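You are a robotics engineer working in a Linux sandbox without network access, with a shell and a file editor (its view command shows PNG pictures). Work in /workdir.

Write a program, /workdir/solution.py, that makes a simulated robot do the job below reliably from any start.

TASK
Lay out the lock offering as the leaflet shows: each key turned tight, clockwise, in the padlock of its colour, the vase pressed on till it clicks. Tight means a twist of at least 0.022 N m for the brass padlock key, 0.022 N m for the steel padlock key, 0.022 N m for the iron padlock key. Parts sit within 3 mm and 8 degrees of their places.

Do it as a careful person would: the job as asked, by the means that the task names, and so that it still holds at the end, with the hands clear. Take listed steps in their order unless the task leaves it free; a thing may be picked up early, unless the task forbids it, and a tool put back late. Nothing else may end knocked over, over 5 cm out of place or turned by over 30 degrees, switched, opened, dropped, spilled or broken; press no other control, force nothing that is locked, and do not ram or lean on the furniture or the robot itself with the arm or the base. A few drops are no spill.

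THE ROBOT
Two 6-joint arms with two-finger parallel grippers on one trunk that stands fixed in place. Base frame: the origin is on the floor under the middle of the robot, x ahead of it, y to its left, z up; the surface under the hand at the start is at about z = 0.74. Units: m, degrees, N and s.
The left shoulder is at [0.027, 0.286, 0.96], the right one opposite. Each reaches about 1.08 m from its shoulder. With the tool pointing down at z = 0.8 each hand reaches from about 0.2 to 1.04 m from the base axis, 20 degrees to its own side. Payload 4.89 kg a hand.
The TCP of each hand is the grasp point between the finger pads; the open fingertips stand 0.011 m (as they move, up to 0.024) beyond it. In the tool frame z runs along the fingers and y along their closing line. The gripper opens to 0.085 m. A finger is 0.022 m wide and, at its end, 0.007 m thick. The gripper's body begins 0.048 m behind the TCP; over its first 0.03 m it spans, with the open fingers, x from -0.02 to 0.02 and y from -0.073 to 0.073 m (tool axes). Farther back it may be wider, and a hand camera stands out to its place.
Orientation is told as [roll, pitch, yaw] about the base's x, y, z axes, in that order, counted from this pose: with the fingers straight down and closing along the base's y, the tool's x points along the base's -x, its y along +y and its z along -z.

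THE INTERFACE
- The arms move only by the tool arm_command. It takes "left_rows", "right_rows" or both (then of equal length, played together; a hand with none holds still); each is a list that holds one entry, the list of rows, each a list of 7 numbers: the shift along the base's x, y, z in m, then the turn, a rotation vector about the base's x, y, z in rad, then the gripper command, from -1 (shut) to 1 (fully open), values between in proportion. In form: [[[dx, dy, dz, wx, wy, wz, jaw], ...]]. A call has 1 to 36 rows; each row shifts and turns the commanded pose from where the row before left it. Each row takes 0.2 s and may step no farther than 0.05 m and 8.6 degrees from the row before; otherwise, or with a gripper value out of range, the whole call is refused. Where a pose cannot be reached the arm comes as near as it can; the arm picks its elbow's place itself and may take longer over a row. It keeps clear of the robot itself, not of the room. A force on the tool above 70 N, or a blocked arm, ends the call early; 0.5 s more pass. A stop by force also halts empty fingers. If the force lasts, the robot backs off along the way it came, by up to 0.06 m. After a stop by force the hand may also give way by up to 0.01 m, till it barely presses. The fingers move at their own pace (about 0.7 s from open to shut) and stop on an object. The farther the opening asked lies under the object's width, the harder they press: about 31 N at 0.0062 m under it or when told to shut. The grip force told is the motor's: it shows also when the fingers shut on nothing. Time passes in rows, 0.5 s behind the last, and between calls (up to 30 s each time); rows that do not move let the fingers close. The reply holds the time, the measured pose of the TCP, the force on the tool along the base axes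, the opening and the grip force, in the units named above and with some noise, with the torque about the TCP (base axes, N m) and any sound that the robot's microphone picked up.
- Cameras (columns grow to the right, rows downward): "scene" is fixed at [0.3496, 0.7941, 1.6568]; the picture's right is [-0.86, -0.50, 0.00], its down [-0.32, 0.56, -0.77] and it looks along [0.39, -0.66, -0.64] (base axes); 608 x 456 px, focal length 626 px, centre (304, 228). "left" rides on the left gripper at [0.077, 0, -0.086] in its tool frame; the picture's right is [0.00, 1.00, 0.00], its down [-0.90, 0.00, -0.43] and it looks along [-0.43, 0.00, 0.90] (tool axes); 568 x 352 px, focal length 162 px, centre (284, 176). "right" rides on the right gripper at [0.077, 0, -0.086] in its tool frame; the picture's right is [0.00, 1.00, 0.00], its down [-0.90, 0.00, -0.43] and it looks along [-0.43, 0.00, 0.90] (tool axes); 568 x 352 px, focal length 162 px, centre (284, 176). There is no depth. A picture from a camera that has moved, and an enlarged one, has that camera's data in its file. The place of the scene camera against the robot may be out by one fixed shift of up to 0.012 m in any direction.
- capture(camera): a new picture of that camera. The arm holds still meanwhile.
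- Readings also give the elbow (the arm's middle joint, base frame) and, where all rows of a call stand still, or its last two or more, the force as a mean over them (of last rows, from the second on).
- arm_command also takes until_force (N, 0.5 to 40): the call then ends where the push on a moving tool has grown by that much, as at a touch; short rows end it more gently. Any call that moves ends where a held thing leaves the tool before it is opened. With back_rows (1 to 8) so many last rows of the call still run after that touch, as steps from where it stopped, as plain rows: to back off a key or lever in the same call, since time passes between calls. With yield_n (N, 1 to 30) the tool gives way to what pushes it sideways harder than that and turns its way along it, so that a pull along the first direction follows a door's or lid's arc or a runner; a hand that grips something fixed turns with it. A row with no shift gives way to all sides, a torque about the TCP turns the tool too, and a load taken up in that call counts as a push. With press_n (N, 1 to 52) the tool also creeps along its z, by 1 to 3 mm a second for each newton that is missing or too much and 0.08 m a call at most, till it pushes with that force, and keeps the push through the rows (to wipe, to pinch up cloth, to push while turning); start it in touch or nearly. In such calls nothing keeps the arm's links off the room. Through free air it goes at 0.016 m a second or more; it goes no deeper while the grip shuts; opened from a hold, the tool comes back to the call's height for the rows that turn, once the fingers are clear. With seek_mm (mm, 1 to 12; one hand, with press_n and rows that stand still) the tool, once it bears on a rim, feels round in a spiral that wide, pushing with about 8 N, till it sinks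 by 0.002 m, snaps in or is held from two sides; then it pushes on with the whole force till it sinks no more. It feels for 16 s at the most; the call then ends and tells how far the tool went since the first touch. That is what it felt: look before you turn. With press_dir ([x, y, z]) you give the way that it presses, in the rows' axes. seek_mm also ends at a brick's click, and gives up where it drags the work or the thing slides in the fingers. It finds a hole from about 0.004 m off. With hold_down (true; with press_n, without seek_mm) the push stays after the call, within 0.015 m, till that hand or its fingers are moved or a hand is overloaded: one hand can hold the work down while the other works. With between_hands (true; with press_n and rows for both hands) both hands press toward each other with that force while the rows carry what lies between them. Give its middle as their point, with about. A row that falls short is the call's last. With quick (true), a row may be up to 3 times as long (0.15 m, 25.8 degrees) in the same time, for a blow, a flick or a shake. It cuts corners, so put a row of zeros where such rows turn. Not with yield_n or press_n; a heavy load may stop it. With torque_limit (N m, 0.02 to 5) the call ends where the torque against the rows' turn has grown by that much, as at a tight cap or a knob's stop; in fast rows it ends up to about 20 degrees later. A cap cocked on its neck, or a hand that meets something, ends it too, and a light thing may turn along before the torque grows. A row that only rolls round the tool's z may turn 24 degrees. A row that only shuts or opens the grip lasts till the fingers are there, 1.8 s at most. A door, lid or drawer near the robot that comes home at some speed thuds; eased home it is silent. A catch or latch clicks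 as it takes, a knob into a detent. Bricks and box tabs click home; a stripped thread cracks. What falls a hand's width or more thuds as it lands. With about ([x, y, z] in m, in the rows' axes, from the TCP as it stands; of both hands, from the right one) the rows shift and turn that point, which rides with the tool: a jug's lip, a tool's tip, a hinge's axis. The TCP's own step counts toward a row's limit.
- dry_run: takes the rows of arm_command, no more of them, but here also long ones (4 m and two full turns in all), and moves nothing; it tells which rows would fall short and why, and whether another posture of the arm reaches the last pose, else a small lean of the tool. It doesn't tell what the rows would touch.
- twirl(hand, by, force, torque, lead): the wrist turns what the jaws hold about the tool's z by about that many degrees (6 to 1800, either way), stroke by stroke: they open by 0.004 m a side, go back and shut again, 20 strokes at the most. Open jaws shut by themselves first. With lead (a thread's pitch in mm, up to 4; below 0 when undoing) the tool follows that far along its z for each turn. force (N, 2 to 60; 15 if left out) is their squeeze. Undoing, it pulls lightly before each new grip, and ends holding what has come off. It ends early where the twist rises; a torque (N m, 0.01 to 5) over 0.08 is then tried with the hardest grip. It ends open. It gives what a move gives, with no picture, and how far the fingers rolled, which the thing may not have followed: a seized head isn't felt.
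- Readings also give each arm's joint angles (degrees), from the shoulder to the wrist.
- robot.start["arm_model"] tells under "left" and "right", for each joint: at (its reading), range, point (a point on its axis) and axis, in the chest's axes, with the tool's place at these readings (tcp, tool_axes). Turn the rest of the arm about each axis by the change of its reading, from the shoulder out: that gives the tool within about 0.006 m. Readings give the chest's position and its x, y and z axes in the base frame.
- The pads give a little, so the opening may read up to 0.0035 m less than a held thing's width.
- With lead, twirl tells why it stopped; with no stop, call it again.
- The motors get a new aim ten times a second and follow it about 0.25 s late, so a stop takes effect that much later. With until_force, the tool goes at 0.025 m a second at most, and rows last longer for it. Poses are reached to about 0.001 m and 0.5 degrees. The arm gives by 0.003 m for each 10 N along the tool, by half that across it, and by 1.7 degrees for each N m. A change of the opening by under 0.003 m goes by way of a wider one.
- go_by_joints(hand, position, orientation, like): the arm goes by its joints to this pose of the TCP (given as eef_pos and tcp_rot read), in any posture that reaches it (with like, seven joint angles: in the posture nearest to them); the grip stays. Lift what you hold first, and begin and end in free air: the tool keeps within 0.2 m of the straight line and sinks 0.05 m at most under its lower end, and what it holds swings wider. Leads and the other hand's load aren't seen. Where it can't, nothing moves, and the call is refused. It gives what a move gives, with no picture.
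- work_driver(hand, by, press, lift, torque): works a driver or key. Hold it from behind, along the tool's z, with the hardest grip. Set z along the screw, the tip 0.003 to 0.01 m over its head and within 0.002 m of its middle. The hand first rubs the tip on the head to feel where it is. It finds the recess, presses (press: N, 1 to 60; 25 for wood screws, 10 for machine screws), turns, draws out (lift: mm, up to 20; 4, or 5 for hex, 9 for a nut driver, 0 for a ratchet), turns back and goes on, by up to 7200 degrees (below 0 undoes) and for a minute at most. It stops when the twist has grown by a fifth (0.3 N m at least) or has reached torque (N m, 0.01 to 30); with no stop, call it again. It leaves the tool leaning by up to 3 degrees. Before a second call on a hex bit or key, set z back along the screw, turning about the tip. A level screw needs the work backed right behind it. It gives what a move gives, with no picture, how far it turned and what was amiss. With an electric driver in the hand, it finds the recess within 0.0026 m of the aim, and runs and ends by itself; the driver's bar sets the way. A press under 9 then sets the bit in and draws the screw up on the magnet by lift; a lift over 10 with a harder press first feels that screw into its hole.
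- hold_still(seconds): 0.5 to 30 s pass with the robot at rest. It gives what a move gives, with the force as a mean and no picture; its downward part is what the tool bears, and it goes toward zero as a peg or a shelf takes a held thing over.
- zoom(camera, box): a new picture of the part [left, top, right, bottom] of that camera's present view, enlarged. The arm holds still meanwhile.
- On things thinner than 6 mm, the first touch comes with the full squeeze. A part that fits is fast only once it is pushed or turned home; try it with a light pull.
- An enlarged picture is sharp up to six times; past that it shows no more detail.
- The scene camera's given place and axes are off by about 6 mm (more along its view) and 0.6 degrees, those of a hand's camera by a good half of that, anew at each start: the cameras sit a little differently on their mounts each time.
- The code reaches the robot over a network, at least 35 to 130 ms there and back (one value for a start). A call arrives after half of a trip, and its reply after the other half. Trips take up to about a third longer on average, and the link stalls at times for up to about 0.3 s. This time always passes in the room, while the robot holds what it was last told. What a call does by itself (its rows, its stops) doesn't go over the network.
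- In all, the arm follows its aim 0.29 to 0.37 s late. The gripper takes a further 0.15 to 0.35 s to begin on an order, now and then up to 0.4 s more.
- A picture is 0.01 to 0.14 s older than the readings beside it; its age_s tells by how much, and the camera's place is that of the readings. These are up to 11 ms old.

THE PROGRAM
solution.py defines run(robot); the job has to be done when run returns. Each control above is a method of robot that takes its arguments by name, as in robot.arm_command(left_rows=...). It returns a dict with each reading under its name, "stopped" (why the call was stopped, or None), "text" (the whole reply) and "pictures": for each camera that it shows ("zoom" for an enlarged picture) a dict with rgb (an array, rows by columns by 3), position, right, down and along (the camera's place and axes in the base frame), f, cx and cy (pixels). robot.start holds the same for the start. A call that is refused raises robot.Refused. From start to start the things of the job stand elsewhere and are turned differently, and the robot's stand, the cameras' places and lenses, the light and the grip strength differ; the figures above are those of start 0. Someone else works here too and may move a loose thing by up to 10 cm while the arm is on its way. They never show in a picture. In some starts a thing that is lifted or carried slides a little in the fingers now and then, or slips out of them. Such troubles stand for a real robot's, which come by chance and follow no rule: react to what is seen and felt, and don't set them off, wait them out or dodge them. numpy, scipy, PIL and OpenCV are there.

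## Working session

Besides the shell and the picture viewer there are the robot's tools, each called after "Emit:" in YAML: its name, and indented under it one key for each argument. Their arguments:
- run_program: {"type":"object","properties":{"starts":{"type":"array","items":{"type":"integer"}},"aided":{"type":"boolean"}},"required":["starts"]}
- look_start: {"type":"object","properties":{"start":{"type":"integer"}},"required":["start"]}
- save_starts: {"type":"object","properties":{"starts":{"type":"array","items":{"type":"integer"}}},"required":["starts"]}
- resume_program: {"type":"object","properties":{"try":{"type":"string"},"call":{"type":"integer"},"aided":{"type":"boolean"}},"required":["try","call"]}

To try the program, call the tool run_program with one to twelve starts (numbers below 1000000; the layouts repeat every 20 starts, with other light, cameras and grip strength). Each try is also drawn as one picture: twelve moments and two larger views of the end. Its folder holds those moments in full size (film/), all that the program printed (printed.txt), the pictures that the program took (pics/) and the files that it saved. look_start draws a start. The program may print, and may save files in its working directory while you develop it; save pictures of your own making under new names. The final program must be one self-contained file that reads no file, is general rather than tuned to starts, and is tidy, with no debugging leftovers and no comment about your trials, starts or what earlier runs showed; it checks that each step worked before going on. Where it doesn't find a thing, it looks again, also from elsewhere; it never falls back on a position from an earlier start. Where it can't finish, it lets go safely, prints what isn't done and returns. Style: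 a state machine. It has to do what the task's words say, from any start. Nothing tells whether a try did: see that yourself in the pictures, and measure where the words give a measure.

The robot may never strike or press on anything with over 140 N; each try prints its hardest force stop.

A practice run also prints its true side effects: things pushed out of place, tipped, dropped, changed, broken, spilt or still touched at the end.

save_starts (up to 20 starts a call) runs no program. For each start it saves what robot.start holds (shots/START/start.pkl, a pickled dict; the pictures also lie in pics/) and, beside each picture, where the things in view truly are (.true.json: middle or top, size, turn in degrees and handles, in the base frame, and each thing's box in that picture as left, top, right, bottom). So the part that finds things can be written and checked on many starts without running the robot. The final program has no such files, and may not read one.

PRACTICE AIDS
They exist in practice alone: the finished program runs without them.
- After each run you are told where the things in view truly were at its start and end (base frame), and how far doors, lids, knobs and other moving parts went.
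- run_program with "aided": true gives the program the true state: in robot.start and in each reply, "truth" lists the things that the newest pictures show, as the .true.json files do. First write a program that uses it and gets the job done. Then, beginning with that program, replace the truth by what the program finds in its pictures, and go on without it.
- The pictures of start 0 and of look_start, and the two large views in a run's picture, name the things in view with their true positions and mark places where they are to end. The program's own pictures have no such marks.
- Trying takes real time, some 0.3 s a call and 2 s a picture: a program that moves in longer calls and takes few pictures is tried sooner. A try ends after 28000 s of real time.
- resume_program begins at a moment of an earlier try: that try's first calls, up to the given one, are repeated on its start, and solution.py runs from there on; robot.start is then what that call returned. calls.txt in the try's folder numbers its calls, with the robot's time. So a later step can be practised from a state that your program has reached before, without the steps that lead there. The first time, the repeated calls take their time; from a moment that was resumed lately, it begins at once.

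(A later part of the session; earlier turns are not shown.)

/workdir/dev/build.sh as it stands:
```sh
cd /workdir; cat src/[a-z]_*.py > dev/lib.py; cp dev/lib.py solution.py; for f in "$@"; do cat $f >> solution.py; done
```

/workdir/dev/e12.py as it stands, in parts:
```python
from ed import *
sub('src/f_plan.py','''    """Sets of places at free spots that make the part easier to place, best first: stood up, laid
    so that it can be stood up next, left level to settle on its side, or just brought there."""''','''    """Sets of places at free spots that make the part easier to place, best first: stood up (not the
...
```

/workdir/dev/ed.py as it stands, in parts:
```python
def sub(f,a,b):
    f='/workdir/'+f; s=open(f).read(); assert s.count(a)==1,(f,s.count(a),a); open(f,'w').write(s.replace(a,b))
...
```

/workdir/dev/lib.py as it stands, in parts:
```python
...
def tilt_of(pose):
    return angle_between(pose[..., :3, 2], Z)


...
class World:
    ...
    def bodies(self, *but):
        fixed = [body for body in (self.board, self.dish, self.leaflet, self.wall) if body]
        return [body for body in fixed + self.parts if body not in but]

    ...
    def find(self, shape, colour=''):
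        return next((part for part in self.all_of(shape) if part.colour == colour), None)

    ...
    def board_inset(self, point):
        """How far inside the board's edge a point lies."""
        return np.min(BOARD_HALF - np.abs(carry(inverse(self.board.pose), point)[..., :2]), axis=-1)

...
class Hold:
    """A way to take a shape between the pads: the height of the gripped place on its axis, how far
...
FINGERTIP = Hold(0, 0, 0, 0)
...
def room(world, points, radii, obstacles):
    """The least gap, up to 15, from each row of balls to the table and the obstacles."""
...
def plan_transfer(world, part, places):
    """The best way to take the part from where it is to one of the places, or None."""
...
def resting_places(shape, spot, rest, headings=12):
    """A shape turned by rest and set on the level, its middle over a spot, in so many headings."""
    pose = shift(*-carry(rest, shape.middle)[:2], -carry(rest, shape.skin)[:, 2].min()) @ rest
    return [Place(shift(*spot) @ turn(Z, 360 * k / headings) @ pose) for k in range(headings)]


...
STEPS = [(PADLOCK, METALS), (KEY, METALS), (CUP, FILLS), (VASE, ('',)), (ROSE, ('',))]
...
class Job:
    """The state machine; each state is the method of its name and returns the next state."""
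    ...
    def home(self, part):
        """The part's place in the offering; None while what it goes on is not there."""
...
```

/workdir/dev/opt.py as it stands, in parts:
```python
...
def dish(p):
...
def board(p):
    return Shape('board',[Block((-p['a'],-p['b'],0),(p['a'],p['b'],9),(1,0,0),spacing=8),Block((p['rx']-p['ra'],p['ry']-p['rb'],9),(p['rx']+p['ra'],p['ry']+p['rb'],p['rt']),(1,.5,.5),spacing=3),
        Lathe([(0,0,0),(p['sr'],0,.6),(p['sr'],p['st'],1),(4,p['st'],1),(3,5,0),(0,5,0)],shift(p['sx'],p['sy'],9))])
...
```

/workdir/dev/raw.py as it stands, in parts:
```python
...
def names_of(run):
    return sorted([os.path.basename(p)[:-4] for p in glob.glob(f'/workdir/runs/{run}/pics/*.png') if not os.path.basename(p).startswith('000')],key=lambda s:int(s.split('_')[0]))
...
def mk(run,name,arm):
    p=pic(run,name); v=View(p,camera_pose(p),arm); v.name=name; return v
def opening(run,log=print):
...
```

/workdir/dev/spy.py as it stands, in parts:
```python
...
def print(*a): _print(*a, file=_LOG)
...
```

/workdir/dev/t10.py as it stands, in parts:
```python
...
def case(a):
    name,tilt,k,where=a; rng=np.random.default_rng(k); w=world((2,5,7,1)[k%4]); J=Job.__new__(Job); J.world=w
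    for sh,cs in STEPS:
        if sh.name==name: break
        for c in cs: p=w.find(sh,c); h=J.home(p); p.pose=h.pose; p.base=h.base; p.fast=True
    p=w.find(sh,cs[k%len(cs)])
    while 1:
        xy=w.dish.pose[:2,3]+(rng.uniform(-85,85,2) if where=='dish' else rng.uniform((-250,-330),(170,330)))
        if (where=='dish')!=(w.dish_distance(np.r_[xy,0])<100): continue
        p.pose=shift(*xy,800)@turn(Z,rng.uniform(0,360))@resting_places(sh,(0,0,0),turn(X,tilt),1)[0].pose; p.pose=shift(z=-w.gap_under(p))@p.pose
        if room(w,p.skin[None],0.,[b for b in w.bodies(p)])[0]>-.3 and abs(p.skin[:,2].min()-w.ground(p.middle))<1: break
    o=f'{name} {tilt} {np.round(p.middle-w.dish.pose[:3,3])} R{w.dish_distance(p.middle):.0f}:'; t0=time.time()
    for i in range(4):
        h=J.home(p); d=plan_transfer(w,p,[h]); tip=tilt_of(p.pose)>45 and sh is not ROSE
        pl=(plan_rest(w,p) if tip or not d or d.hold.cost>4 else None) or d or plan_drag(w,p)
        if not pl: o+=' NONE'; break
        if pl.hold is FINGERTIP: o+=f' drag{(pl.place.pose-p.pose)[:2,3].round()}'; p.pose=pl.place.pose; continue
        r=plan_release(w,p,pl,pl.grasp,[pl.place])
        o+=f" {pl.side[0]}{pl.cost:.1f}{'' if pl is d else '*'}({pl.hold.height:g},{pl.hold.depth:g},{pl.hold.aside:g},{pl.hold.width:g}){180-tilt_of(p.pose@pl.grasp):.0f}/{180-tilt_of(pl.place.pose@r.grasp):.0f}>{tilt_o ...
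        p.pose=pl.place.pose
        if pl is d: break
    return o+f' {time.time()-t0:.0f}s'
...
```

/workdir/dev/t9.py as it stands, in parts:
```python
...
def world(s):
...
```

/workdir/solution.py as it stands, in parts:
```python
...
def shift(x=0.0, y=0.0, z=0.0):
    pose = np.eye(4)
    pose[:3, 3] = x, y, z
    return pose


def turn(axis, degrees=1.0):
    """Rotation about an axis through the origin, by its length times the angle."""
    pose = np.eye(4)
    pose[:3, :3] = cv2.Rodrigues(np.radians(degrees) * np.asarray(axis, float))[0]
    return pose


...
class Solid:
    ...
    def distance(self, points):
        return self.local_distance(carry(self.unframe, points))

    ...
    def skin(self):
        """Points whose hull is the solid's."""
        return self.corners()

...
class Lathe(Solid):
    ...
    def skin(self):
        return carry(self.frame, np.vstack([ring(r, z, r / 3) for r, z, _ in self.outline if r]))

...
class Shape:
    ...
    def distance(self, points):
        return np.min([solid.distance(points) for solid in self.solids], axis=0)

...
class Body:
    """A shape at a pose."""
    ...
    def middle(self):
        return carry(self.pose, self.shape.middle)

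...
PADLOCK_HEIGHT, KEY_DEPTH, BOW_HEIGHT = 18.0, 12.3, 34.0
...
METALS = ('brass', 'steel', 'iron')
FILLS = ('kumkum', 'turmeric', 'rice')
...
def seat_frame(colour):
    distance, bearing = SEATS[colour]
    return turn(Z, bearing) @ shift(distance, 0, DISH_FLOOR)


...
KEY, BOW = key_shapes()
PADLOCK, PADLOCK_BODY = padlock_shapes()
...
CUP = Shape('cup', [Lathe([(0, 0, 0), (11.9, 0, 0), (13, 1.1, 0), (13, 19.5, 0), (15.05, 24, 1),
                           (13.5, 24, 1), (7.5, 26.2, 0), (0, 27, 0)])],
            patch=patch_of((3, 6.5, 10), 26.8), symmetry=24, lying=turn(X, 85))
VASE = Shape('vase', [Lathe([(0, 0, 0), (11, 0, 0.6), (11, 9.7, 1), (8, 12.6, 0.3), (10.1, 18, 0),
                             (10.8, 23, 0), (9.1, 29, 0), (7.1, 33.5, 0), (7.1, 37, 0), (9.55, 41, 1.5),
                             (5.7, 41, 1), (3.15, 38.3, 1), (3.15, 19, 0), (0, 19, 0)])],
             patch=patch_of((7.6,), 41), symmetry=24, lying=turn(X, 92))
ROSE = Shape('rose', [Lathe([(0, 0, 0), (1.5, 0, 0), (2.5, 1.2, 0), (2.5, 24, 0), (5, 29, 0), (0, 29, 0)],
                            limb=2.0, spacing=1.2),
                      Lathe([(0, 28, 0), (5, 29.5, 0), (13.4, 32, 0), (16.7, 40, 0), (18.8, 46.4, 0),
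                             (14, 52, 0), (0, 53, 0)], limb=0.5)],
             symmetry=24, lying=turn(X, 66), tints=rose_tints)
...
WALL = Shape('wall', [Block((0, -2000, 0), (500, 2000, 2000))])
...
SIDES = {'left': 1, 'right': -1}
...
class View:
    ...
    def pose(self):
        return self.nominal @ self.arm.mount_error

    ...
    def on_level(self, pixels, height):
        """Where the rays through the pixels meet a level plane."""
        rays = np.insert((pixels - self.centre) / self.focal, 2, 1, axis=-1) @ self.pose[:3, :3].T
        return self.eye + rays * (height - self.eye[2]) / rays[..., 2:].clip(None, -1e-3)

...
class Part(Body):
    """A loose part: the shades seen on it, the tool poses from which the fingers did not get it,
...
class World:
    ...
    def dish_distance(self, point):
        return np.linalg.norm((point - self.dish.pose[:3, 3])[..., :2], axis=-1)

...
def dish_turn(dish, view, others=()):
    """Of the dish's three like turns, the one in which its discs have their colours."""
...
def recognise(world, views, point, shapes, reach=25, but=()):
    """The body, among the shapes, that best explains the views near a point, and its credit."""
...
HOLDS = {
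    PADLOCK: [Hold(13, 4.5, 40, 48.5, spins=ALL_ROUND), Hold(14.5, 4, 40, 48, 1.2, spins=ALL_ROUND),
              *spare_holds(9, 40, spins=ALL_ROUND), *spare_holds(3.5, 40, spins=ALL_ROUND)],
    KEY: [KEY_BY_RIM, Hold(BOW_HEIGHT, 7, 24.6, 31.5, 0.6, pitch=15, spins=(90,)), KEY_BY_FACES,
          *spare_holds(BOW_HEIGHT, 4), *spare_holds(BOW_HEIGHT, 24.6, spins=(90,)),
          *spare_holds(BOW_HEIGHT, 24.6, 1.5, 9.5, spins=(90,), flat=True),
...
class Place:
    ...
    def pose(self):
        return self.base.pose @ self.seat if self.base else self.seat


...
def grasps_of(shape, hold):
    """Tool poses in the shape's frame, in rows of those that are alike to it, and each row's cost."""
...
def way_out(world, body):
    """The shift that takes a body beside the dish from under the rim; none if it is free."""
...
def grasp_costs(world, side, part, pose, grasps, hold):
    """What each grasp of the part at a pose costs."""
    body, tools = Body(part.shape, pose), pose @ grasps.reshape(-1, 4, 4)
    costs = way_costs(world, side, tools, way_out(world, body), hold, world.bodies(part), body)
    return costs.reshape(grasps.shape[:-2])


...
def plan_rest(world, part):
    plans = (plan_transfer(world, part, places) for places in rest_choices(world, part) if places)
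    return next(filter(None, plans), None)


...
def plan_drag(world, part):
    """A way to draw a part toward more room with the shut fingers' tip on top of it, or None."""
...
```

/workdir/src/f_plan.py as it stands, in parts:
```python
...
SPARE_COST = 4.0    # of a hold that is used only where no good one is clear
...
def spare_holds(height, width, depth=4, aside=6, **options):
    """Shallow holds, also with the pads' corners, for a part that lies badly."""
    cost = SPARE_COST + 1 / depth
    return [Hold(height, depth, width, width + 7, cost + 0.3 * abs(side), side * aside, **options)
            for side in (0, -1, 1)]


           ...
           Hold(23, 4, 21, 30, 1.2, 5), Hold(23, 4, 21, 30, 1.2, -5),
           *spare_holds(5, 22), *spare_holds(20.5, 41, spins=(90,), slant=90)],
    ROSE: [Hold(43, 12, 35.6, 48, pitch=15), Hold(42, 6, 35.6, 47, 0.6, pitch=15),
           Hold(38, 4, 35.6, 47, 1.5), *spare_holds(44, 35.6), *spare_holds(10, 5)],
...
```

```bash
cd /workdir; sed -n 310,410p src/g_job.py; sh dev/build.sh >/dev/null; md5sum solution.py; cat > dev/rb4.py <<'EOF'
from raw import *
def laid(run):
    w,arms=opening(run,lambda *a:0); w.wall=Body(WALL,shift(w.board.pose[0,3]+385,0,740))
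    w.dish.pose=dish_turn(w.dish,mk(run,[n for n in names_of(run) if 'zoom' in n][5],arms['left'])).pose
    for c in METALS:
        p=Part(PADLOCK,w.dish.pose@seat_frame(c),colour=c,base=w.dish); w.parts+=[p,Part(KEY,p.pose@shift(z=PADLOCK_HEIGHT-KEY_DEPTH),colour=c,base=p)]
    w.parts+=[Part(CUP,w.dish.pose@seat_frame(c),colour=c,base=w.dish) for c in FILLS]
    return w,arms
if __name__=='__main__':
    run='037_start298'; w,arms=laid(run)
    w.parts.append(Part(ROSE,shift(641,-241,793)@turn(X,180)))
    for side in ('left','right'):
        vs=[mk(run,n+'_zoom',arms[side]) for n in ('634','636')]; pt=vs[0].on_level(vs[0].size/2,759)
        b,sc=recognise(w,vs,pt,[VASE],45); print(side,sc,b.middle.round(1),b.pose[:3,2].round(2),w.dish_distance(b.middle), w.dish.pose[:3,3].round(1))
        vase=Part(VASE,b.pose); w.parts.append(vase)
        print('out',way_out(w,vase), 'gap to dish',w.dish.distance(vase.skin).min(),'low',vase.skin[:,2].min())
        for hold in HOLDS[VASE]:
            for s in SIDES:
                g,c=grasps_of(VASE,hold); t=grasp_costs(w,s,vase,vase.pose,g,hold)
                print(s,hold.height,hold.depth,hold.aside,hold.slant,np.isfinite(t).sum(),t.min().round(1))
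        print('rest',plan_rest(w,vase)); print('drag',plan_drag(w,vase))
        w.parts.pop()
    import pickle; pickle.dump((w.dish.pose,w.board.pose,w.leaflet.pose,b.pose),open('/tmp/w298.pkl','wb'))
EOF
cd dev; OMP_NUM_THREADS=1 python3 rb4.py
```

```text
    def missing(self):
        return [shape for shape, colours in STEPS if len(self.world.all_of(shape)) < len(colours)]

    def add(self, body, views):
        part = Part(body.shape, body.pose)
        part.note_colour(views, self.world.bodies())
        self.world.parts.append(part)

    def search_rack(self):
        world = self.world
        slots = [Body(KEY, world.board.pose @ slot) for slot in RACK_SLOTS]
        views = self.inspect(slots[1].middle, 140, [world.board])
        self.track(world.board, views)
        for slot in RACK_SLOTS:
            key = Body(KEY, world.board.pose @ slot)
            if all(gap_between(key.pose, other.pose) > 20 for other in world.all_of(KEY)):
                key = fit(key, views, (8, 8, 0.3, 2, 2, 8), world.bodies(), COARSE)
                if support(key, views, world.bodies()) > STILL_THERE:
                    self.add(key, views)

    def search(self):
        """Look closely at each spot that nothing known explains, then at the tiles that are left,
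        till all parts are found."""
        world = self.world
        if KEY in self.missing():
            self.search_rack()
        tried = []
        while self.missing() and len(tried) < 30:
            candidates = [(score - np.linalg.norm(point - self.arm.pose[:3, 3]) / 3000, point)
                          for view in self.wide_views for score, point in spots(world, view)
                          if all(np.linalg.norm((point - other)[:2]) > 22 for other in tried)]
            if not candidates and not self.tiles:
                break
            point = max(candidates, key=lambda entry: entry[0])[1] if candidates else self.tiles.pop(0)
            views = self.inspect(point, 125 if candidates else 150)
            body = self.identify(views, point, self.missing(), 32 if candidates else 45)
            tried.append(body.middle if body else point)
            if body:
                self.add(body, views)
        return State.CHOOSE

    def verify(self):
        """Look for the part round its last place, twice if need be; if it is gone, search anew."""
        world, part = self.world, self.part
        point = np.r_[part.middle[:2], min(part.middle[2], world.ground(part.middle) + 35)]
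        for wishes in (TWO_SIDES, OTHER_SIDES):
            views = self.inspect(point, 150, [part, *world.riders(part)], wishes)
            if world.dish_distance(point) < DISH_FLOOR_RADIUS and not self.track(world.dish, views):
                continue
            body = self.refind(part, views, point)
            if body:
                strayed = gap_between(body.pose, part.pose) > 15
                world.move(part, body.pose)
                part.note_colour(views, world.bodies(part))
                if strayed:
                    self.doubt_others(views)
                return self.judge()
        print(f'{part.name}: not where it was')
        world.remove(part)
        self.tiles = tiles_round(world, point)
        return State.SURVEY

    def doubt_others(self, views):
        """Note the other parts that the views should show and do not; they may have been hit."""
        for other in self.world.parts:
            found, total = evidence(other, views, self.world.bodies(other), 0.8)
            if other is not self.part and total > 30 and found < STILL_THERE * total:
                self.doubted.append(other)

    def refind(self, part, views, point):
        """The part as the views show it: at its last pose if that fits well, else anywhere near."""
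        world, place = self.world, self.home(part)
        if place and part.shape is KEY and self.near(part, place) and not self.track(place.base, views):
            self.doubted.append(place.base)
        others = world.bodies(part)
        turns = (IDENTITY, turn(Z, 180)) if part.shape is PADLOCK else (IDENTITY,)
        body, score = best_fit([Body(part.shape, part.pose @ other) for other in turns],
                               views, RESTING, others, tolerances=COARSE)
        if self.is_seated(part, body.pose) and score > (0.45 if part.shape is KEY else 0.5):
            return body
        if credit(body, views, others) < SURE:
            other = self.identify(views, point, [part.shape], 45, [part])
            body = fit(body, views, RESTING, others)
            if other and merit(other, views, others) > merit(body, views, others):
                return other
            if credit(body, views, others) < (GLIMPSED if self.is_seated(part, body.pose) else SEEN):
                return other
        return body if self.is_seated(part, body.pose) else settled(world, body, views, others)

    # ----- deciding

    def home(self, part):
        """The part's place in the offering; None while what it goes on is not there."""
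        world = self.world
        if part.shape is KEY:
            place = Place(shift(z=PADLOCK_HEIGHT - KEY_DEPTH), world.find(PADLOCK, part.colour), KEY_DEPTH)
        elif part.shape is ROSE:
            place = Place(shift(z=ROSE_SEAT), world.find(VASE), 23)
        elif part.shape is VASE:
            return Place(shift(z=VASE_SEAT), world.dish, 9.5)
69bcbdf833e6eb043eca452c31b8d272  solution.py
left 0.5720500195156679 [648.6 -35.8 759.7] [ 0.98 -0.17 -0.03] 105.80951161615792 [684.3  63.8 749. ]
out [ -9.70015848 -27.093306     3.        ] gap to dish 3.9597979746446645 low 748.9985418485353
left 23 8 0.0 0.0 0 inf
right 23 8 0.0 0.0 0 inf
left 23 4 0.0 0.0 0 inf
right 23 4 0.0 0.0 0 inf
left 23 4 5 0.0 0 inf
right 23 4 5 0.0 0 inf
left 23 4 -5 0.0 0 inf
right 23 4 -5 0.0 0 inf
left 5 4 0 0.0 0 inf
right 5 4 0 0.0 0 inf
left 5 4 -6 0.0 0 inf
right 5 4 -6 0.0 0 inf
left 5 4 6 0.0 0 inf
right 5 4 6 0.0 0 inf
left 20.5 4 0 90 0 inf
right 20.5 4 0 90 0 inf
left 20.5 4 -6 90 0 inf
right 20.5 4 -6 90 0 inf
left 20.5 4 6 90 0 inf
right 20.5 4 6 90 0 inf
rest None
drag None
right 0.3747372485967695 [646.5 -32.8 765. ] [ 0.98 -0.12 -0.15] 103.70903043857749 [684.3  63.8 749. ]
out [-11.83247523 -30.26100001   3.        ] gap to dish -1.272792206135776 low 752.648139243466
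left 23 8 0.0 0.0 0 inf
right 23 8 0.0 0.0 0 inf
left 23 4 0.0 0.0 0 inf
right 23 4 0.0 0.0 0 inf
left 23 4 5 0.0 0 inf
right 23 4 5 0.0 0 inf
left 23 4 -5 0.0 0 inf
right 23 4 -5 0.0 0 inf
left 5 4 0 0.0 0 inf
right 5 4 0 0.0 0 inf
left 5 4 -6 0.0 0 inf
right 5 4 -6 0.0 0 inf
left 5 4 6 0.0 0 inf
right 5 4 6 0.0 0 inf
left 20.5 4 0 90 0 inf
right 20.5 4 0 90 0 inf
left 20.5 4 -6 90 0 inf
right 20.5 4 -6 90 0 inf
left 20.5 4 6 90 0 inf
right 20.5 4 6 90 0 inf
rest None
drag None
```

```bash
cd /workdir; cat src/c_arm.py; cat dev/t9.py | head -40; cat dev/chaos.py
```

```text
# --------------------------------------------------------------------------- the arms

SIDES = {'left': 1, 'right': -1}
DOWN = np.diag([-1.0, 1.0, -1.0, 1.0])
FULL_OPENING, ROW_STEP, ROW_SWING = 85.0, 49.0, 8.5
SHOULDER = np.array([60.0, 420.0, 960.0])
WRIST_ASIDE, WRIST_LINK, TOOL_LENGTH = 134.0, 100.0, 242.0
STRETCH_LIMIT, ROLL_LIMIT, CROSSING_LIMIT = 811.0, 173.0, 59.0
CAMERA_MOUNT = shift(77, 0, -86) @ turn(Y, -25.49) @ turn(Z, 90)


def tool_turn(yaw, lean=0.0):
    """The tool pointing down, leaning away from its camera's side, then turned about z."""
    return turn(Z, yaw) @ turn(Y, -lean) @ DOWN


def posture(side, poses):
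    """For tool poses: the arm's stretch, its last joint's roll, its heading and its wrist joints."""
    sign = SIDES[side]
    shoulder = SHOULDER * [1, sign, 1]
    along, behind = poses[..., :3, 2], -poses[..., :3, 0]
    wrist = poses[..., :3, 3] - TOOL_LENGTH * along - shoulder
    radius = np.hypot(wrist[..., 0], wrist[..., 1]).clip(WRIST_ASIDE + 1)
    heading = np.arctan2(wrist[..., 1], wrist[..., 0]) + np.arcsin(sign * WRIST_ASIDE / radius)
    ahead = np.stack([np.cos(heading), np.sin(heading), 0 * heading], -1)
    link = unit(np.cross(along, np.cross(Z, ahead)))
    inner = wrist - WRIST_LINK * link
    stretch = np.hypot(np.sum(inner * ahead, -1), inner[..., 2])
    roll = np.arctan2(-np.sum(np.cross(link, behind) * along, -1), np.sum(link * behind, -1))
    joints = np.stack([wrist, inner, inner + sign * WRIST_ASIDE * np.cross(Z, ahead)], -2)
    return stretch, np.degrees(roll), np.degrees(heading), joints + shoulder


def reserve(side, poses):
    """What is left of the arm's stretch, its roll, or its swing across the trunk."""
    stretch, roll, heading, _ = posture(side, poses)
    return np.min([STRETCH_LIMIT - stretch, stretch - 200, ROLL_LIMIT - np.abs(roll),
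                   2.5 * (CROSSING_LIMIT + SIDES[side] * heading)], axis=0)


def fingertip(opening):
    """How far the fingertips stand beyond the TCP."""
    return 24.3 - 57 + np.sqrt(57 ** 2 - (opening / 2 - 5) ** 2)


@lru_cache(maxsize=None)
def hand_shape(opening):
    """The parts of the gripper that its own camera may look at."""
    half, tip = opening / 2, fingertip(opening)
    boxes = [(11.5, half, half + 7.5, tip - 38, tip + 0.5), (9, half + 7, half + 14, tip - 45, tip - 6),
             (19, half - 2, half + 34, tip - 60, tip - 36), (21, 0, 75, -100, -50)]
    return Shape('hand', [Block((-x, min(s * a, s * b), back), (x, max(s * a, s * b), front))
                          for x, a, b, back, front in boxes for s in (-1, 1)])


@lru_cache(maxsize=None)
def hand_balls(opening):
    """The gripper as balls (x, y, z, radius) in the tool frame, with room to spare far back."""
    half, tip = opening / 2, fingertip(opening)
    balls = []
    for s in (-1, 1):
        for x in (-11, -5.5, 0, 5.5, 11):
            balls += [(x, s * (half + y), tip, 0) for y in (0, 3.5, 7)]
        for x, back in itertools.product((-7.5, 0, 7.5), (4, 10, 16, 22, 28, 34)):
            balls.append((x, s * (half + 3.5), tip - back, 3.7))
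        for x, back in itertools.product((-4, 4), (11, 18, 25, 32, 39)):
            balls.append((x, s * (half + 9.5), tip - back, 4.5))
        for x, y in itertools.product((-10, 0, 10), (7, 15, 24)):
            balls.append((x, s * (half + y), tip - 49, 10))
        for x, y in itertools.product((-10, 10), (0, 10, 20, 30)):
            balls.append((x, s * max(0, half + 22 - 1.6 * y), -68, 16))
        balls += [(0, s * 52, -85, 24), (-42, s * 14, -96, 19), (-42, s * 14, -112, 19)]
    balls += [(0, 0, z, 44) for z in (-105, -135, -165)]
    balls += [(85, 0, -100, 27), (62, 0, -118, 16), (0, 0, -200, 55)]
    return np.array(balls, float)


def split_turn(pose):
    """A tool orientation as the tilt that follows a yaw."""
    axis = np.cross(-Z, pose[:3, 2])
    tilt = unit(axis) * angle_between(-Z, pose[:3, 2])
    return tilt, yaw_of(turn(-tilt) @ pose @ DOWN)


def straight_way(side, start, end, step, twist=8.0):
    """Poses on the straight way, turning the way round that the last joint allows."""
    (tilt0, yaw0), (tilt1, yaw1) = split_turn(start), split_turn(end)
    _, roll, heading, _ = posture(side, np.array([start, end]))
    swing = roll[1] + heading[1] - roll[0] - heading[0]
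    swing += wrap(yaw1 - yaw0 - swing)
    count = max(1, int(np.ceil(max(gap_between(start, end) / step,
                                   np.hypot(swing, np.linalg.norm(tilt1 - tilt0)) / twist))))
    return [shift(*start[:3, 3] + s * (end - start)[:3, 3]) @ turn(tilt0 + s * (tilt1 - tilt0))
            @ turn(Z, yaw0 + s * swing) @ DOWN for s in np.arange(1, count + 1) / count]


def camera_pose(picture):
    pose = shift(*1000 * np.asarray(picture['position'], float))
    axes = np.array([picture['right'], picture['down'], picture['along']], float).T
    pose[:3, :3] = Rotation.from_matrix(axes).as_matrix()
    return pose


class Arm:
    """One arm with its gripper and its camera."""

    def __init__(self, robot, side):
        self.robot, self.side = robot, side
        self.sounds = []
        self.read(robot.start)
        self.opening = FULL_OPENING
        self.mount_error = IDENTITY
        picture = robot.start['pictures'][side]
        self.focal, self.size = picture['f'], np.array(picture['rgb'].shape[1::-1])
        self.picture_offset = (camera_pose(picture) - self.pose @ CAMERA_MOUNT)[:3, 3]

    def read(self, reply):
        self.pose = shift(*1000 * np.array(reply[self.side + '_eef_pos']))
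        self.pose[:3, :3] = Rotation.from_euler(
            'xyz', reply[self.side + '_tcp_rot'], degrees=True).as_matrix() @ DOWN[:3, :3]
        self.width = 1000 * reply[self.side + '_grip_width']
        self.force = np.array(reply[self.side + '_contact_force'])
        self.torque = np.array(reply[self.side + '_torque'])
        if reply.get('heard'):
            self.sounds.append(str(reply['heard']))

    def follow(self, poses, rest=2, **options):
        """Run through the poses; returns why the arm stopped early, or None."""
        jaw = float(np.clip(2 * self.opening / FULL_OPENING - 1, -1, 1))
        rows = []
        for a, b in zip([self.pose, *poses], poses):
            step, swing = (b - a)[:3, 3], rotation_between(a, b)
            count = 1 + int(max(np.linalg.norm(step) / ROW_STEP, np.linalg.norm(swing) / ROW_SWING))
            rows += [[*step / 1000 / count, *np.radians(swing) / count, jaw]] * count
        rows += [[0] * 6 + [jaw]] * rest
        for first in range(0, len(rows), 36):
            batch = [np.array(rows[first:first + 36], float).tolist()]
            reply = self.robot.arm_command(**{self.side + '_rows': batch}, **options)
            self.read(reply)
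            if reply['stopped']:
                return reply['stopped']
        return None

    def grip(self, opening):
        self.opening = opening
        self.follow([], rest=1)

    def twist(self, axle, readings=6):
        """The mean torque on the resting tool about the upright through a point, in newton metres."""
        total = 0.0
        for _ in range(readings):
            self.follow([], rest=1)
            total += self.torque[2] + np.cross(self.pose[:3, 3] - axle, self.force)[2] / 1000
        return total / readings

    def look(self, point, span):
        """An enlarged view of the field, span high, round a point."""
        seen = carry(inverse(self.pose @ CAMERA_MOUNT @ self.mount_error), point)
        middle = self.size / 2 + self.focal * seen[:2] / seen[2]
        half = self.focal * span * np.linalg.norm(seen) / seen[2] ** 2 / 2
        half = np.clip(half / self.size[1], 1 / 12, 1 / 2) * self.size
        middle = np.clip(middle, half, self.size - half)
        box = [int(round(edge)) for edge in np.r_[middle - half, middle + half]]
        return self.view_of(self.robot.zoom(camera=self.side, box=box)['pictures']['zoom'])

    def capture(self):
        return self.view_of(self.robot.capture(camera=self.side)['pictures'][self.side])

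    def view_of(self, picture):
        return View(picture, shift(*-self.picture_offset) @ camera_pose(picture), self)


from ds import *
import time
from multiprocessing import Pool
cv2.setNumThreads(1)
def world(s):
    V,T,arms,D=load(s); w=mkworld(V,T,D); w.wall=Body(WALL,shift(w.board.pose[0,3]+385,0,740))
    for k,c in zip(w.parts,('steel','brass','iron')): k.colour=c
    for n,t in T.items():
        sh=shape_of(n)
        if sh in (None,KEY): continue
        b=recognise(w,[v for v in V if v.tag==n],1e3*np.array(t['centre']),[sh])[0] if t['tilt'] and not (s==4 and sh is ROSE) else true_body(t)
        w.parts.append(Part(sh,b.pose,colour=n.split()[0] if sh in (PADLOCK,CUP) else ''))
    return w
def job(s):
    w=world(s); J=Job.__new__(Job); J.world=w; o=f'{s}:'; t0=time.time()
    for sh,cs in STEPS:
        for c in cs:
            p=w.find(sh,c); o+=f' |{c[:2]}{sh.name[:2]}'
            for k in range(3):
                h=J.home(p); d=plan_transfer(w,p,[h]); tip=tilt_of(p.pose)>45
                pl=(plan_rest(w,p) if tip or not d else None) or d
                if not pl: o+=' NONE'; break
                r=plan_release(w,p,pl,pl.grasp,[pl.place])
                o+=f" {pl.side[0]}{pl.cost:.1f}{'' if pl is d else '*'}{'F' if pl.hold is KEY_BY_FACES else ''}:{180-tilt_of(p.pose@pl.grasp):.0f}/{180-tilt_of(pl.place.pose@r.grasp):.0f}"
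                p.pose=pl.place.pose
                if pl is d: break
            p.pose=h.pose; p.base=h.base; p.fast=True
            while sh is KEY and p.turned<190:
                pl=plan_stroke(w,p,198-p.turned,'right')
                if not pl: o+=' NOSTROKE'; break
                o+=f" {pl.side[0]}{pl.swing:.0f}{'R' if pl.hold is KEY_BY_RIM else ''}"; p.turned+=pl.swing; p.pose=p.pose@turn(Z,-pl.swing)
            p.pose=h.pose
    return o+f' {time.time()-t0:.0f}s'
if __name__=='__main__':
  for o in Pool(2).imap(job,STARTS if len(sys.argv)<2 else list(map(int,sys.argv[1:]))): print(o)

# ======== development only: let parts go on purpose, to practise the recovery
_ODDS = {'key': 1.0, 'padlock': 0.35, 'cup': 0.4, 'vase': 0.7, 'rose': 0.7}
_DROPPED = set()
_RNG = np.random.default_rng()
_bring = Job.bring
def _b(self):
    part, arm = self.part, self.arm
    if part.name not in _DROPPED:
        _DROPPED.add(part.name)
        if _RNG.random() < _ODDS[part.shape.name]:
            plan = plan_release(self.world, part, self.plan, self.grasp, [self.plan.place])
            way = plan and route(self.world, arm, shift(z=HOVER) @ plan.place.pose @ plan.grasp, arm.width, self.load, [part]) or []
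            n = int(len(way) * max(0, _RNG.uniform(-0.6, 0.8)))
            jaw = 2 * (arm.width + 8) / 85 - 1
            poses = way[:n + 3] + [(way or [arm.pose])[:n + 3][-1]] * 2
            rows = [[*(b - a)[:3, 3] / 1000, *np.radians(rotation_between(a, b)), -1 if k < n - 2 else jaw] for k, (a, b) in enumerate(zip([arm.pose, *poses], poses))]
            arm.read(self.robot.arm_command(**{arm.side + '_rows': [np.array(rows[:36], float).tolist()]}))
            print(f'   CHAOS drop {part.name} at row {n} of {len(way)} {_show(arm.pose)}')
            arm.follow([], rest=5); self.follow([])
    return _bring(self)
Job.bring = _b
```

```bash
cd /workdir/dev; cat > t11.py <<'EOF'
# offline: parts fallen round / under the dish rim.  t11.py shape tilt count [dish]
from t9 import *
import time, functools
@functools.lru_cache(None)
def base_world(s): return world(s)
def fallen(name,tilt,k,where):
    import copy
    rng=np.random.default_rng(k); w=world((2,5,7,1)[k%4]); J=Job.__new__(Job); J.world=w
    for sh,cs in STEPS:
        if sh.name==name: break
        for c in cs: p=w.find(sh,c); h=J.home(p); p.pose=h.pose; p.base=h.base; p.fast=True
    p=w.find(sh,cs[k%len(cs)]); d=w.dish.pose[:3,3]
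    while 1:
        a=rng.uniform(0,2*np.pi); u=np.array([np.cos(a),np.sin(a),0]); head=rng.uniform(0,360)
        if where=='roll': head=np.degrees(a)+90+rng.choice((0,180))+rng.normal(0,10)
        ok=None
        for R in np.arange(150,rng.uniform(90,120) if where!='roll' else 90,-1.):
            pt=d+R*u; g=740+9*(w.board_inset(pt)>0)
            pose=shift(pt[0],pt[1],g)@turn(Z,head+90)@resting_places(sh,(0,0,0),turn(X,tilt),1)[0].pose
            if room(w,Body(sh,pose).skin[None]+.5*Z,0.,w.bodies(p))[0]<0.2: break
            ok=pose
        if ok is not None and w.dish_distance(Body(sh,ok).middle)<128: p.pose=ok; return w,J,p,sh
def case(a):
    name,tilt,k,where=a; w,J,p,sh=fallen(*a)
    o=f'{name} {tilt} {np.round(p.middle-w.dish.pose[:3,3])} R{w.dish_distance(p.middle):.0f}:'; t0=time.time()
    for i in range(5):
        h=J.home(p); d=plan_transfer(w,p,[h]); tip=tilt_of(p.pose)>45 and sh is not ROSE
        pl=(plan_rest(w,p) if tip or not d or d.hold.cost>4 else None) or d or plan_drag(w,p) or (globals().get('plan_push') or (lambda *a:None))(w,p)
        if not pl: o+=' NONE'; break
        if pl.hold.width==0: o+=f" {'drag' if pl.hold is FINGERTIP else 'push'}{(pl.place.pose-p.pose)[:2,3].round()}"; p.pose=pl.place.pose; continue
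        o+=f" {pl.side[0]}{pl.cost:.1f}{'' if pl is d else '*'}({pl.hold.height:g},{pl.hold.depth:g},{pl.hold.aside:g},{pl.hold.width:g}){180-tilt_of(p.pose@pl.grasp):.0f}"
        break
    return o+f' {time.time()-t0:.0f}s'
if __name__=='__main__':
    n=sys.argv
    for o in Pool(2).imap(case,[(n[1],int(n[2]),k,n[4] if len(n)>4 else '') for k in range(int(n[3]))]): print(o,flush=True)
EOF
export OMP_NUM_THREADS=1; time python3 t11.py vase 92 12 roll; python3 t11.py vase 92 8;  python3 t11.py cup 85 8 roll; python3 t11.py cup 0 6; python3 t11.py rose 66 6
```

```text
vase 92 [-67. -77.  12.] R102: NONE 33s
vase 92 [29. 97. 11.] R101: NONE 32s
vase 92 [ -8. 109.  11.] R109: NONE 32s
vase 92 [55. 86. 11.] R102: NONE 33s
vase 92 [-80. -64.  12.] R102: NONE 35s
vase 92 [ 35. -96.  11.] R102: NONE 32s
vase 92 [-46. -90.  11.] R101: NONE 32s
vase 92 [-72. -72.  11.] R102: NONE 34s
vase 92 [-48.  91.  12.] R103: NONE 33s
vase 92 [ -22. -100.   11.] R102: NONE 32s
vase 92 [-53.  86.  11.] R101: NONE 32s
vase 92 [62. 83. 11.] R103: NONE 32s
vase 92 [-72. -84.  12.] R111: drag[-20. -20.] l2.6*(23,4,5,21)6 48s
vase 92 [ 34. 112.  11.] R117: NONE 31s
vase 92 [ -9. 118.  11.] R118: l8.8*(23,4,-5,21)40 1s
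vase 92 [-101.  -57.   11.] R116: l4.9*(23,4,5,21)13 15s
vase 92 [  37. -111.   12.] R117: drag[ 11. -26.] l4.5*(20.5,4,0,41)2 46s
vase 92 [  40. -111.   11.] R118: r8.7*(23,4,-5,21)32 1s
vase 92 [-79.  79.  11.] R112: drag[-20.  20.] l2.2*(23,4,0,21)6 45s
vase 92 [-81. -81.  11.] R114: l6.5*(20.5,4,-6,41)15 16s
cup 85 [-73. -85.  15.] R112: drag[-20. -20.] drag[-28.   0.] r9.2*(23,5,-5,29.6)35 54s
cup 85 [ 32. 106.  14.] R111: drag[11. 26.] drag[26. 11.] l7.7*(23,4,0,29.6)18 56s
cup 85 [ -8. 111.  14.] R111: drag[ 0. 28.] l6.4*(23,4,0,29.6)48 29s
cup 85 [60. 94. 15.] R112: drag[11. 26.] drag[26. 11.] l6.7*(23,7,0,29.6)25 49s
cup 85 [-88. -71.  15.] R113: drag[-20. -20.] l7.0*(8,4,-6,27)15 35s
cup 85 [  38. -105.   14.] R112: drag[ 11. -26.] drag[-20. -20.] r8.5*(23,4,0,29.6)18 54s
cup 85 [ -51. -100.   14.] R112: drag[-11. -26.] r7.7*(8,4,-6,27)16 38s
cup 85 [-80. -80.  15.] R113: drag[-20. -20.] l6.8*(8,4,-6,27)16 38s
cup 0 [-75. -87.  14.] R115: l4.8(23,5,5,29.6)30 1s
cup 0 [ 33. 109.  14.] R114: l5.4(23,5,5,29.6)30 1s
cup 0 [ -8. 115.  14.] R115: l4.2(23,5,-5,29.6)23 0s
cup 0 [-100.  -57.   14.] R115: r5.0(23,5,5,29.6)30 1s
cup 0 [  37. -111.   14.] R117: l3.6(23,5,5,29.6)8 1s
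cup 0 [  39. -107.   14.] R114: r4.8(23,5,-5,29.6)30 1s
Still running in the background as job /tmp/bash_jobs.1000/8b3e942e79d2 (pid 13443).
real	3m36.946s
user	7m8.049s
sys	0m0.433s
```

```bash
cd /workdir/dev; cat /tmp/bash_jobs.1000/8b3e942e79d2/stdout | tail -6; cat > t12.py <<'EOF'
from t11 import *
def case(k):
    w,J,p,sh=fallen('vase',92,k,'roll' if k<12 else ''); o=f'{k} R{w.dish_distance(p.middle):.0f}: '
    for depth in (4,2,0.1,-2,-4):
        for aside in (-6,-3,0,3,6):
            h=Hold(20.5,depth,41,48,aside=aside,spins=(90,),slant=90); g,c=grasps_of(VASE,h); best=None
            for s in SIDES:
                t=grasp_costs(w,s,p,p.pose,g,h)
                if np.isfinite(t.min()) and (best is None or t.min()<best[0]):
                    gr=g.reshape(-1,4,4)[np.argmin(t)]; best=(t.min(),s,180-tilt_of(p.pose@gr))
            if best: o+=f' ({depth:g},{aside}){best[1][0]}{best[0]:.0f}/{best[2]:.0f}'
    return o
if __name__=='__main__':
    for o in Pool(2).imap(case,range(16)): print(o,flush=True)
EOF
export OMP_NUM_THREADS=1; time python3 t12.py
```

```text
rose 66 [-85. -68.  13.] R109: drag[-20. -20.] r3.4(43,12,0,35.6)51 24s
rose 66 [ 33. 108.  13.] R113: l5.7(42,6,0,35.6)37 1s
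rose 66 [ -8. 115.  13.] R115: l3.5(43,12,0,35.6)51 0s
rose 66 [-125.   17.   13.] R126: drag[-26.  11.] r6.6(38,4,0,35.6)19 25s
rose 66 [-110.  -62.   13.] R126: drag[-26. -11.] l6.1(38,4,0,35.6)24 24s
rose 66 [  36. -100.   13.] R106: r5.4(42,6,0,35.6)37 1s
0 R102:  (0.1,0)l4/45 (-2,-6)l3/30 (-2,-3)l3/38 (-2,0)l4/45 (-4,-6)l2/38 (-4,-3)l3/45 (-4,0)l4/45 (-4,3)l7/68
1 R101:  (0.1,0)l4/45 (-2,-3)l4/38 (-2,0)l4/45 (-4,-6)l2/38 (-4,-3)l3/45 (-4,0)l4/53
2 R109:  (-4,-3)l4/45
3 R102:  (0.1,0)l4/45 (-2,-6)l3/30 (-2,-3)l3/38 (-2,0)l3/45 (-4,-6)l2/38 (-4,-3)l3/45 (-4,0)l3/45
4 R102:  (-2,0)r4/45 (-4,0)r4/45 (-4,3)r3/45 (-4,6)r2/38
5 R102: 
6 R101:  (-2,-6)l3/38 (-2,-3)l4/45 (-4,-6)l2/38 (-4,-3)l4/45
7 R102:  (-2,3)r4/45 (-4,3)r3/45 (-4,6)l2/38
8 R103:  (0.1,0)l4/45 (-2,-6)l3/30 (-2,-3)l3/38 (-2,0)l4/45 (-4,-6)l2/38 (-4,-3)l3/45 (-4,0)l4/45
9 R102:  (-2,3)r4/45 (-2,6)r4/38 (-4,3)r3/45 (-4,6)r2/38
10 R101:  (0.1,0)l4/45 (-2,0)l4/45 (-2,3)l3/38 (-4,0)l4/45 (-4,3)l3/45 (-4,6)l2/38
11 R103: 
12 R104:  (-2,3)l4/45 (-4,3)l4/45
13 R119: 
14 R117: 
15 R114: 
real	0m41.613s
user	1m20.527s
sys	0m0.336s
```

```bash
cd /workdir/dev; cat resume.py; cat ed.py; python3 - <<'EOF'
from ed import *
sub('src/f_plan.py','''    cost = SPARE_COST + 1 / depth
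''','''    cost = SPARE_COST + (1 / depth if depth > 1 else 1 - depth / 2)
''')
sub('src/f_plan.py','''           *spare_holds(5, 22), *spare_holds(20.5, 41, spins=(90,), slant=90)],
''','''           *spare_holds(5, 22), *spare_holds(20.5, 41, spins=(90,), slant=90),
           *spare_holds(20.5, 41, -2, 4, spins=(90,), slant=90),
           *spare_holds(20.5, 41, -4, 4, spins=(90,), slant=90)],
''')
EOF
cd ..; sh dev/build.sh; cp dev/clean_037.py solution.py; cd dev; export OMP_NUM_THREADS=1; python3 rb4.py | grep -v ' inf$' | head -20 | cut -c1-300; time python3 t11.py vase 92 12 roll
```

```text
_WORLD,_MOUNTS=[('board', [[0.9999989073449087, -0.0013304791586237284, -0.0006443090850307436, 834.6079186015359], [0.0013293916040473738, 0.9999976960090621, -0.0016854360061321438, -34.53582115259606], [0.0006465500380278123, 0.0016845776254438497, 0.999998372084311, 739.3438515732471], [0.0, 0.0, 0.0, 1.0]], '', False), ('dish', [[0.9999968761290983, -0.00029357137760070164, -0.0024822465412180986, 834.2032715827993], [0.0002823984303225416, 0.9999898337404808, -0.004500296302546981, -34.61670856647843], [0.0024835424642407184, 0.004499581261675492, 0.9999867928054328, 749.0866757979189], [0.0, 0.0, 0.0, 1.0]], '', False), ('leaflet', [[0.9998316509506857, 0.018008023489899938, 0.003518642808473256, 1006.1863192322425], [-0.01800888484573557, 0.9998378041385342, 0.00021326520387161178, -39.17885448560312], [-0.0035142316143708593, -0.0002765961340283817, 0.9999937868160678, 739.1337165418279], [0.0, 0.0, 0.0, 1.0]], '', False), ('wall', [[1.0, 0.0, 0.0, 1214.2871093109811], [0.0, 1.0, 0.0, 0.0], [0.0, 0.0, 1.0, 740.0], [0.0, 0.0, 0.0, 1.0]], '', False), ('key', [[0.498972741023756, 0.8665857179069074, -0.007442931882575777, 810.1289736042008], [-0.866617674677983, 0.4989533612656109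, -0.004398774542009949, 5.782918711422777], [-9.823931391621047e-05, 0.008645044911236697, 0.999962626075354, 772.4460948098141], [0.0, 0.0, 0.0, 1.0]], 'steel', True), ('key', [[-0.9999748579863658, -8.33913168135413e-05, 0.0070905882009328165, 881.0241243536956], [-0.00014597399338016814, -0.999476876432352, -0.03234118378505877, -33.85959434734936], [0.007089575921039573, -0.03234140570405031, 0.999451735398135, 772.4655832995718], [0.0, 0.0, 0.0, 1.0]], 'brass', True), ('key', [[0.4605998883947502, -0.8875290971582814, 0.011825587010746461, 809.874998409046], [0.8876078583011067, 0.46055628435474993, -0.006340254211541255, -75.78007969406443], [0.00018081168214022187, 0.01341680434199236, 0.9999099742818762, 772.5467105146057], [0.0, 0.0, 0.0, 1.0]], 'iron', True), ('vase', [[0.9999722838168843, -0.00237685422146572, 0.007055647529033854, 834.0507451798039], [0.0024678265240186035, 0.9999135788773902, -0.012912962822530124, -34.13744184663135], [-0.007024345541857357, 0.012930017038604356, 0.999891730753429, 770.9456376843056], [0.0, 0.0, 0.0, 1.0]], '', True), ('rose', [[0.999999998801293, -4.887060030004492e-05, -3.013021491085234e-06, 1011.1912343934755], [4.887060632572459e-05, 0.9999999988038322, 1.9998305215692624e-06, -306.6923105689324], [3.0129237545823224e-06, -1.9999777673361936e-06, 0.9999999999934612, 740.0000626297704], [0.0, 0.0, 0.0, 1.0]], '', False), ('padlock', [[-0.4988699009158986, -0.8666449242481901, -0.007442931882575777, 810.1713983159316], [0.8666768787192706, -0.49885051736562147, -0.004398774542009949, 5.807991726312238], [9.926520940513446e-05, -0.008645033192434828, 0.999962626075354, 766.7463078411845], [0.0, 0.0, 0.0, 1.0]], 'steel', True), ('padlock', [[0.9999626180798941, 0.004948333231266156, 0.007090588200932815, 880.9837080009502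], [-0.004716547922758102, 0.9994657582964361, -0.03234118378505878, -33.675249599774524], [-0.007246835067475183, 0.03230653171046026, 0.9994517353981351, 766.7687084078023], [0.0, 0.0, 0.0, 1.0]], 'brass', True), ('padlock', [[-0.47159613439179254, 0.8817353579836575, 0.011825587010746458, 809.8075925630851], [-0.8818146550323918, -0.4715535127073423, -0.006340254211541254, -75.74394024505875], [-1.4029222177108544e-05, -0.013418015307661131, 0.9999099742818761, 766.8472236611985], [0.0, 0.0, 0.0, 1.0]], 'iron', True), ('cup', [[0.5015955912263957, 0.864824136907204, 0.0219334239222006, 865.0602128955162], [-0.8649471135181231, 0.5018245372100284, -0.006214874946850126, -88.98245370381997], [-0.016381504171085543, -0.01585389783771326, 0.9997401163524656, 766.3261673798959], [0.0, 0.0, 0.0, 1.0]], 'turmeric', True), ('cup', [[-0.9998661882617375, -0.0019359278990629687, 0.01624369890489542, 770.4793511688894], [0.0019023728821232215, -0.9999960253611209, -0.0020809227224355157, -35.36429891980952], [0.016247662858412337, -0.002049742698246931, 0.9998658970114485, 766.6987304568984], [0.0, 0.0, 0.0, 1.0]], 'rice', True), ('cup', [[0.4970826622042429, -0.8676601176538489, 0.008645644501836995, 865.0604774680905], [0.8676611402001663, 0.4971319910428719, 0.004891755134493761, 19.770869953186104], [-0.00854240730057563, 0.005069883101123853, 0.9999506605642347, 767.0249765187991], [0.0, 0.0, 0.0, 1.0]], 'kumkum', True)],{'left': [[0.9999867173466003, 0.003614688985555439, 0.0036741194738993013, -1.400992454414504], [-0.00362731404654243, 0.9999875203060029, 0.0034353784447725714, 3.1629197451085576], [-0.003661655797387015, -0.0034486599990077526, 0.9999873494304979, -1.2790922185660405], [0.0, 0.0, 0.0, 1.0]], 'right': [[0.9999923602395879, 0.0017812343956729434, 0.0034794635341504152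, 0.7717252380987867], [-0.0017938808896036725, 0.999991784796173, 0.0036348770981436303, 2.5035090513305733], [-0.0034729603815370365, -0.0036410910716934302, 0.9999873404208656, -4.789931568445483], [0.0, 0.0, 0.0, 1.0]]}
def run(robot):
    spy=_Spy(robot); start=dict(robot.hold_still(seconds=0.5)); start['pictures']={s:robot.capture(camera=s)['pictures'][s] for s in SIDES}; spy.start=start
    job=Job(spy); _JOB.append(job); w=job.world; SH={s.name:s for s in (BOARD,DISH,LEAFLET,WALL,KEY,PADLOCK,CUP,VASE,ROSE)}
    for n,p,c,b in _WORLD:
        if n in ('board','dish','leaflet','wall'): setattr(w,n,Body(SH[n],np.array(p)))
        else:
            w.parts.append(Part(SH[n],np.array(p),colour=c)); w.parts[-1].seated=b
            w.parts[-1].shades=[{'brass':(150,110,30),'steel':(120,110,100),'iron':(45,42,40),'kumkum':(200,55,60),'turmeric':(200,116,30),'rice':(200,158,90)}.get(c,(0,0,0))]*3
    for p in w.parts:
        if p.seated: p.base=w.find(PADLOCK,p.colour) if p.shape is KEY else w.find(VASE) if p.shape is ROSE else w.dish; p.fast=p.shape in (KEY,VASE); p.turned=185.*(p.shape is KEY)
    for s in SIDES: job.arms[s].mount_error=np.array(_MOUNTS[s])
    job.calibrated=True; job.arm=min(job.arms.values(),key=lambda a:gap_between(a.pose,w.dish.pose))
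    try: job.run()
    finally:
        print(f'calls {spy.n} t {spy.t:.0f}'); _REC['truth']=_T; _pickle.dump(_REC,open('rec.pkl','wb'))
        _print(*[l for l in open('log.txt').read().splitlines() if l.startswith(('Not done','The lock','calls'))])
def sub(f,a,b):
    f='/workdir/'+f; s=open(f).read(); assert s.count(a)==1,(f,s.count(a),a); open(f,'w').write(s.replace(a,b))
def cut(f,start,end,new):
    """replace from start up to (not including) end"""
    f='/workdir/'+f; s=open(f).read(); assert s.count(start)==1,(f,s.count(start),start); i=s.index(start); j=s.index(end,i+1) if end else len(s); open(f,'w').write(s[:i]+new+s[j:])
left 0.5720500195156679 [648.6 -35.8 759.7] [ 0.98 -0.17 -0.03] 105.80951161615792 [684.3  63.8 749. ]
out [ -9.70015848 -27.093306     3.        ] gap to dish 3.9597979746446645 low 748.9985418485353
left 20.5 -2 0 90 48 3.5
right 20.5 -2 0 90 48 3.5
left 20.5 -2 -4 90 24 3.0
right 20.5 -2 -4 90 24 3.0
left 20.5 -4 0 90 48 2.2
right 20.5 -4 0 90 48 2.2
left 20.5 -4 -4 90 48 2.0
right 20.5 -4 -4 90 48 2.0
rest Plan(cost=np.float64(9.253895027389275), side='left', hold=Hold(height=20.5, depth=-4, width=41, opening=48, cost=7.0, aside=0, pitch=0.0, spins=(90,), slant=90, flat=False), grasp=array([[ 7.07106781e-01, -9.81389106e-33,  7.07106781e-01,
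        -1.84923087e+01],
       [ 7.07106781e-01, -8.65956056e-17, -7.07106781e-01,
         1.84923087e+01],
       [ 6.12323400e-17,  1.00000000e+00, -6.12323400e-17,
         2.05000000e+01],
       [ 0.00000000e+00,  0.00000000e+00,  0.00000000e+00,
         1.00000000e+00]]), place=Place(seat=array([[ 8.66025404e-01,  1.74497484e-02,  4.99695414e-01,
         4.79756244e+02],
       [ 5.00000000e-01, -3.02238507e-02, -8.65497845e-01,
vase 92 [-67. -77.  12.] R102: l9.4*(20.5,-2,-4,41)38 31s
vase 92 [29. 97. 11.] R101: l9.5*(20.5,-2,-4,41)38 27s
vase 92 [ -8. 109.  11.] R109: l11.0*(20.5,-4,-4,41)45 22s
vase 92 [55. 86. 11.] R102: l9.4*(20.5,-2,0,41)45 27s
vase 92 [-80. -64.  12.] R102: r9.6*(20.5,-2,4,41)38 29s
vase 92 [ 35. -96.  11.] R102: NONE 56s
vase 92 [-46. -90.  11.] R101: l10.4*(20.5,-2,-4,41)38 23s
vase 92 [-72. -72.  11.] R102: r10.6*(20.5,-4,4,41)45 25s
vase 92 [-48.  91.  12.] R103: l9.6*(20.5,-2,-4,41)38 29s
vase 92 [ -22. -100.   11.] R102: r10.1*(20.5,-2,4,41)38 22s
vase 92 [-53.  86.  11.] R101: l9.5*(20.5,-2,4,41)38 23s
vase 92 [62. 83. 11.] R103: NONE 55s
real	3m44.387s
user	6m44.136s
sys	0m0.308s
```

```bash
cd /workdir; md5sum solution.py dev/clean_037.py; grep -n "spare_holds(20.5\|cost = SPARE_COST" src/f_plan.py; cat dev/build.sh; ls /tmp/bash_jobs.1000 | wc -l; pgrep -af python | head
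```

```text
69bcbdf833e6eb043eca452c31b8d272  solution.py
69bcbdf833e6eb043eca452c31b8d272  dev/clean_037.py
27:    cost = SPARE_COST + (1 / depth if depth > 1 else 1 - depth / 2)
50:           *spare_holds(5, 22), *spare_holds(20.5, 41, spins=(90,), slant=90),
51:           *spare_holds(20.5, 41, -2, 4, spins=(90,), slant=90),
52:           *spare_holds(20.5, 41, -4, 4, spins=(90,), slant=90)],
cd /workdir; cat src/[a-z]_*.py > dev/lib.py; cp dev/lib.py solution.py; for f in "$@"; do cat $f >> solution.py; done
2
```

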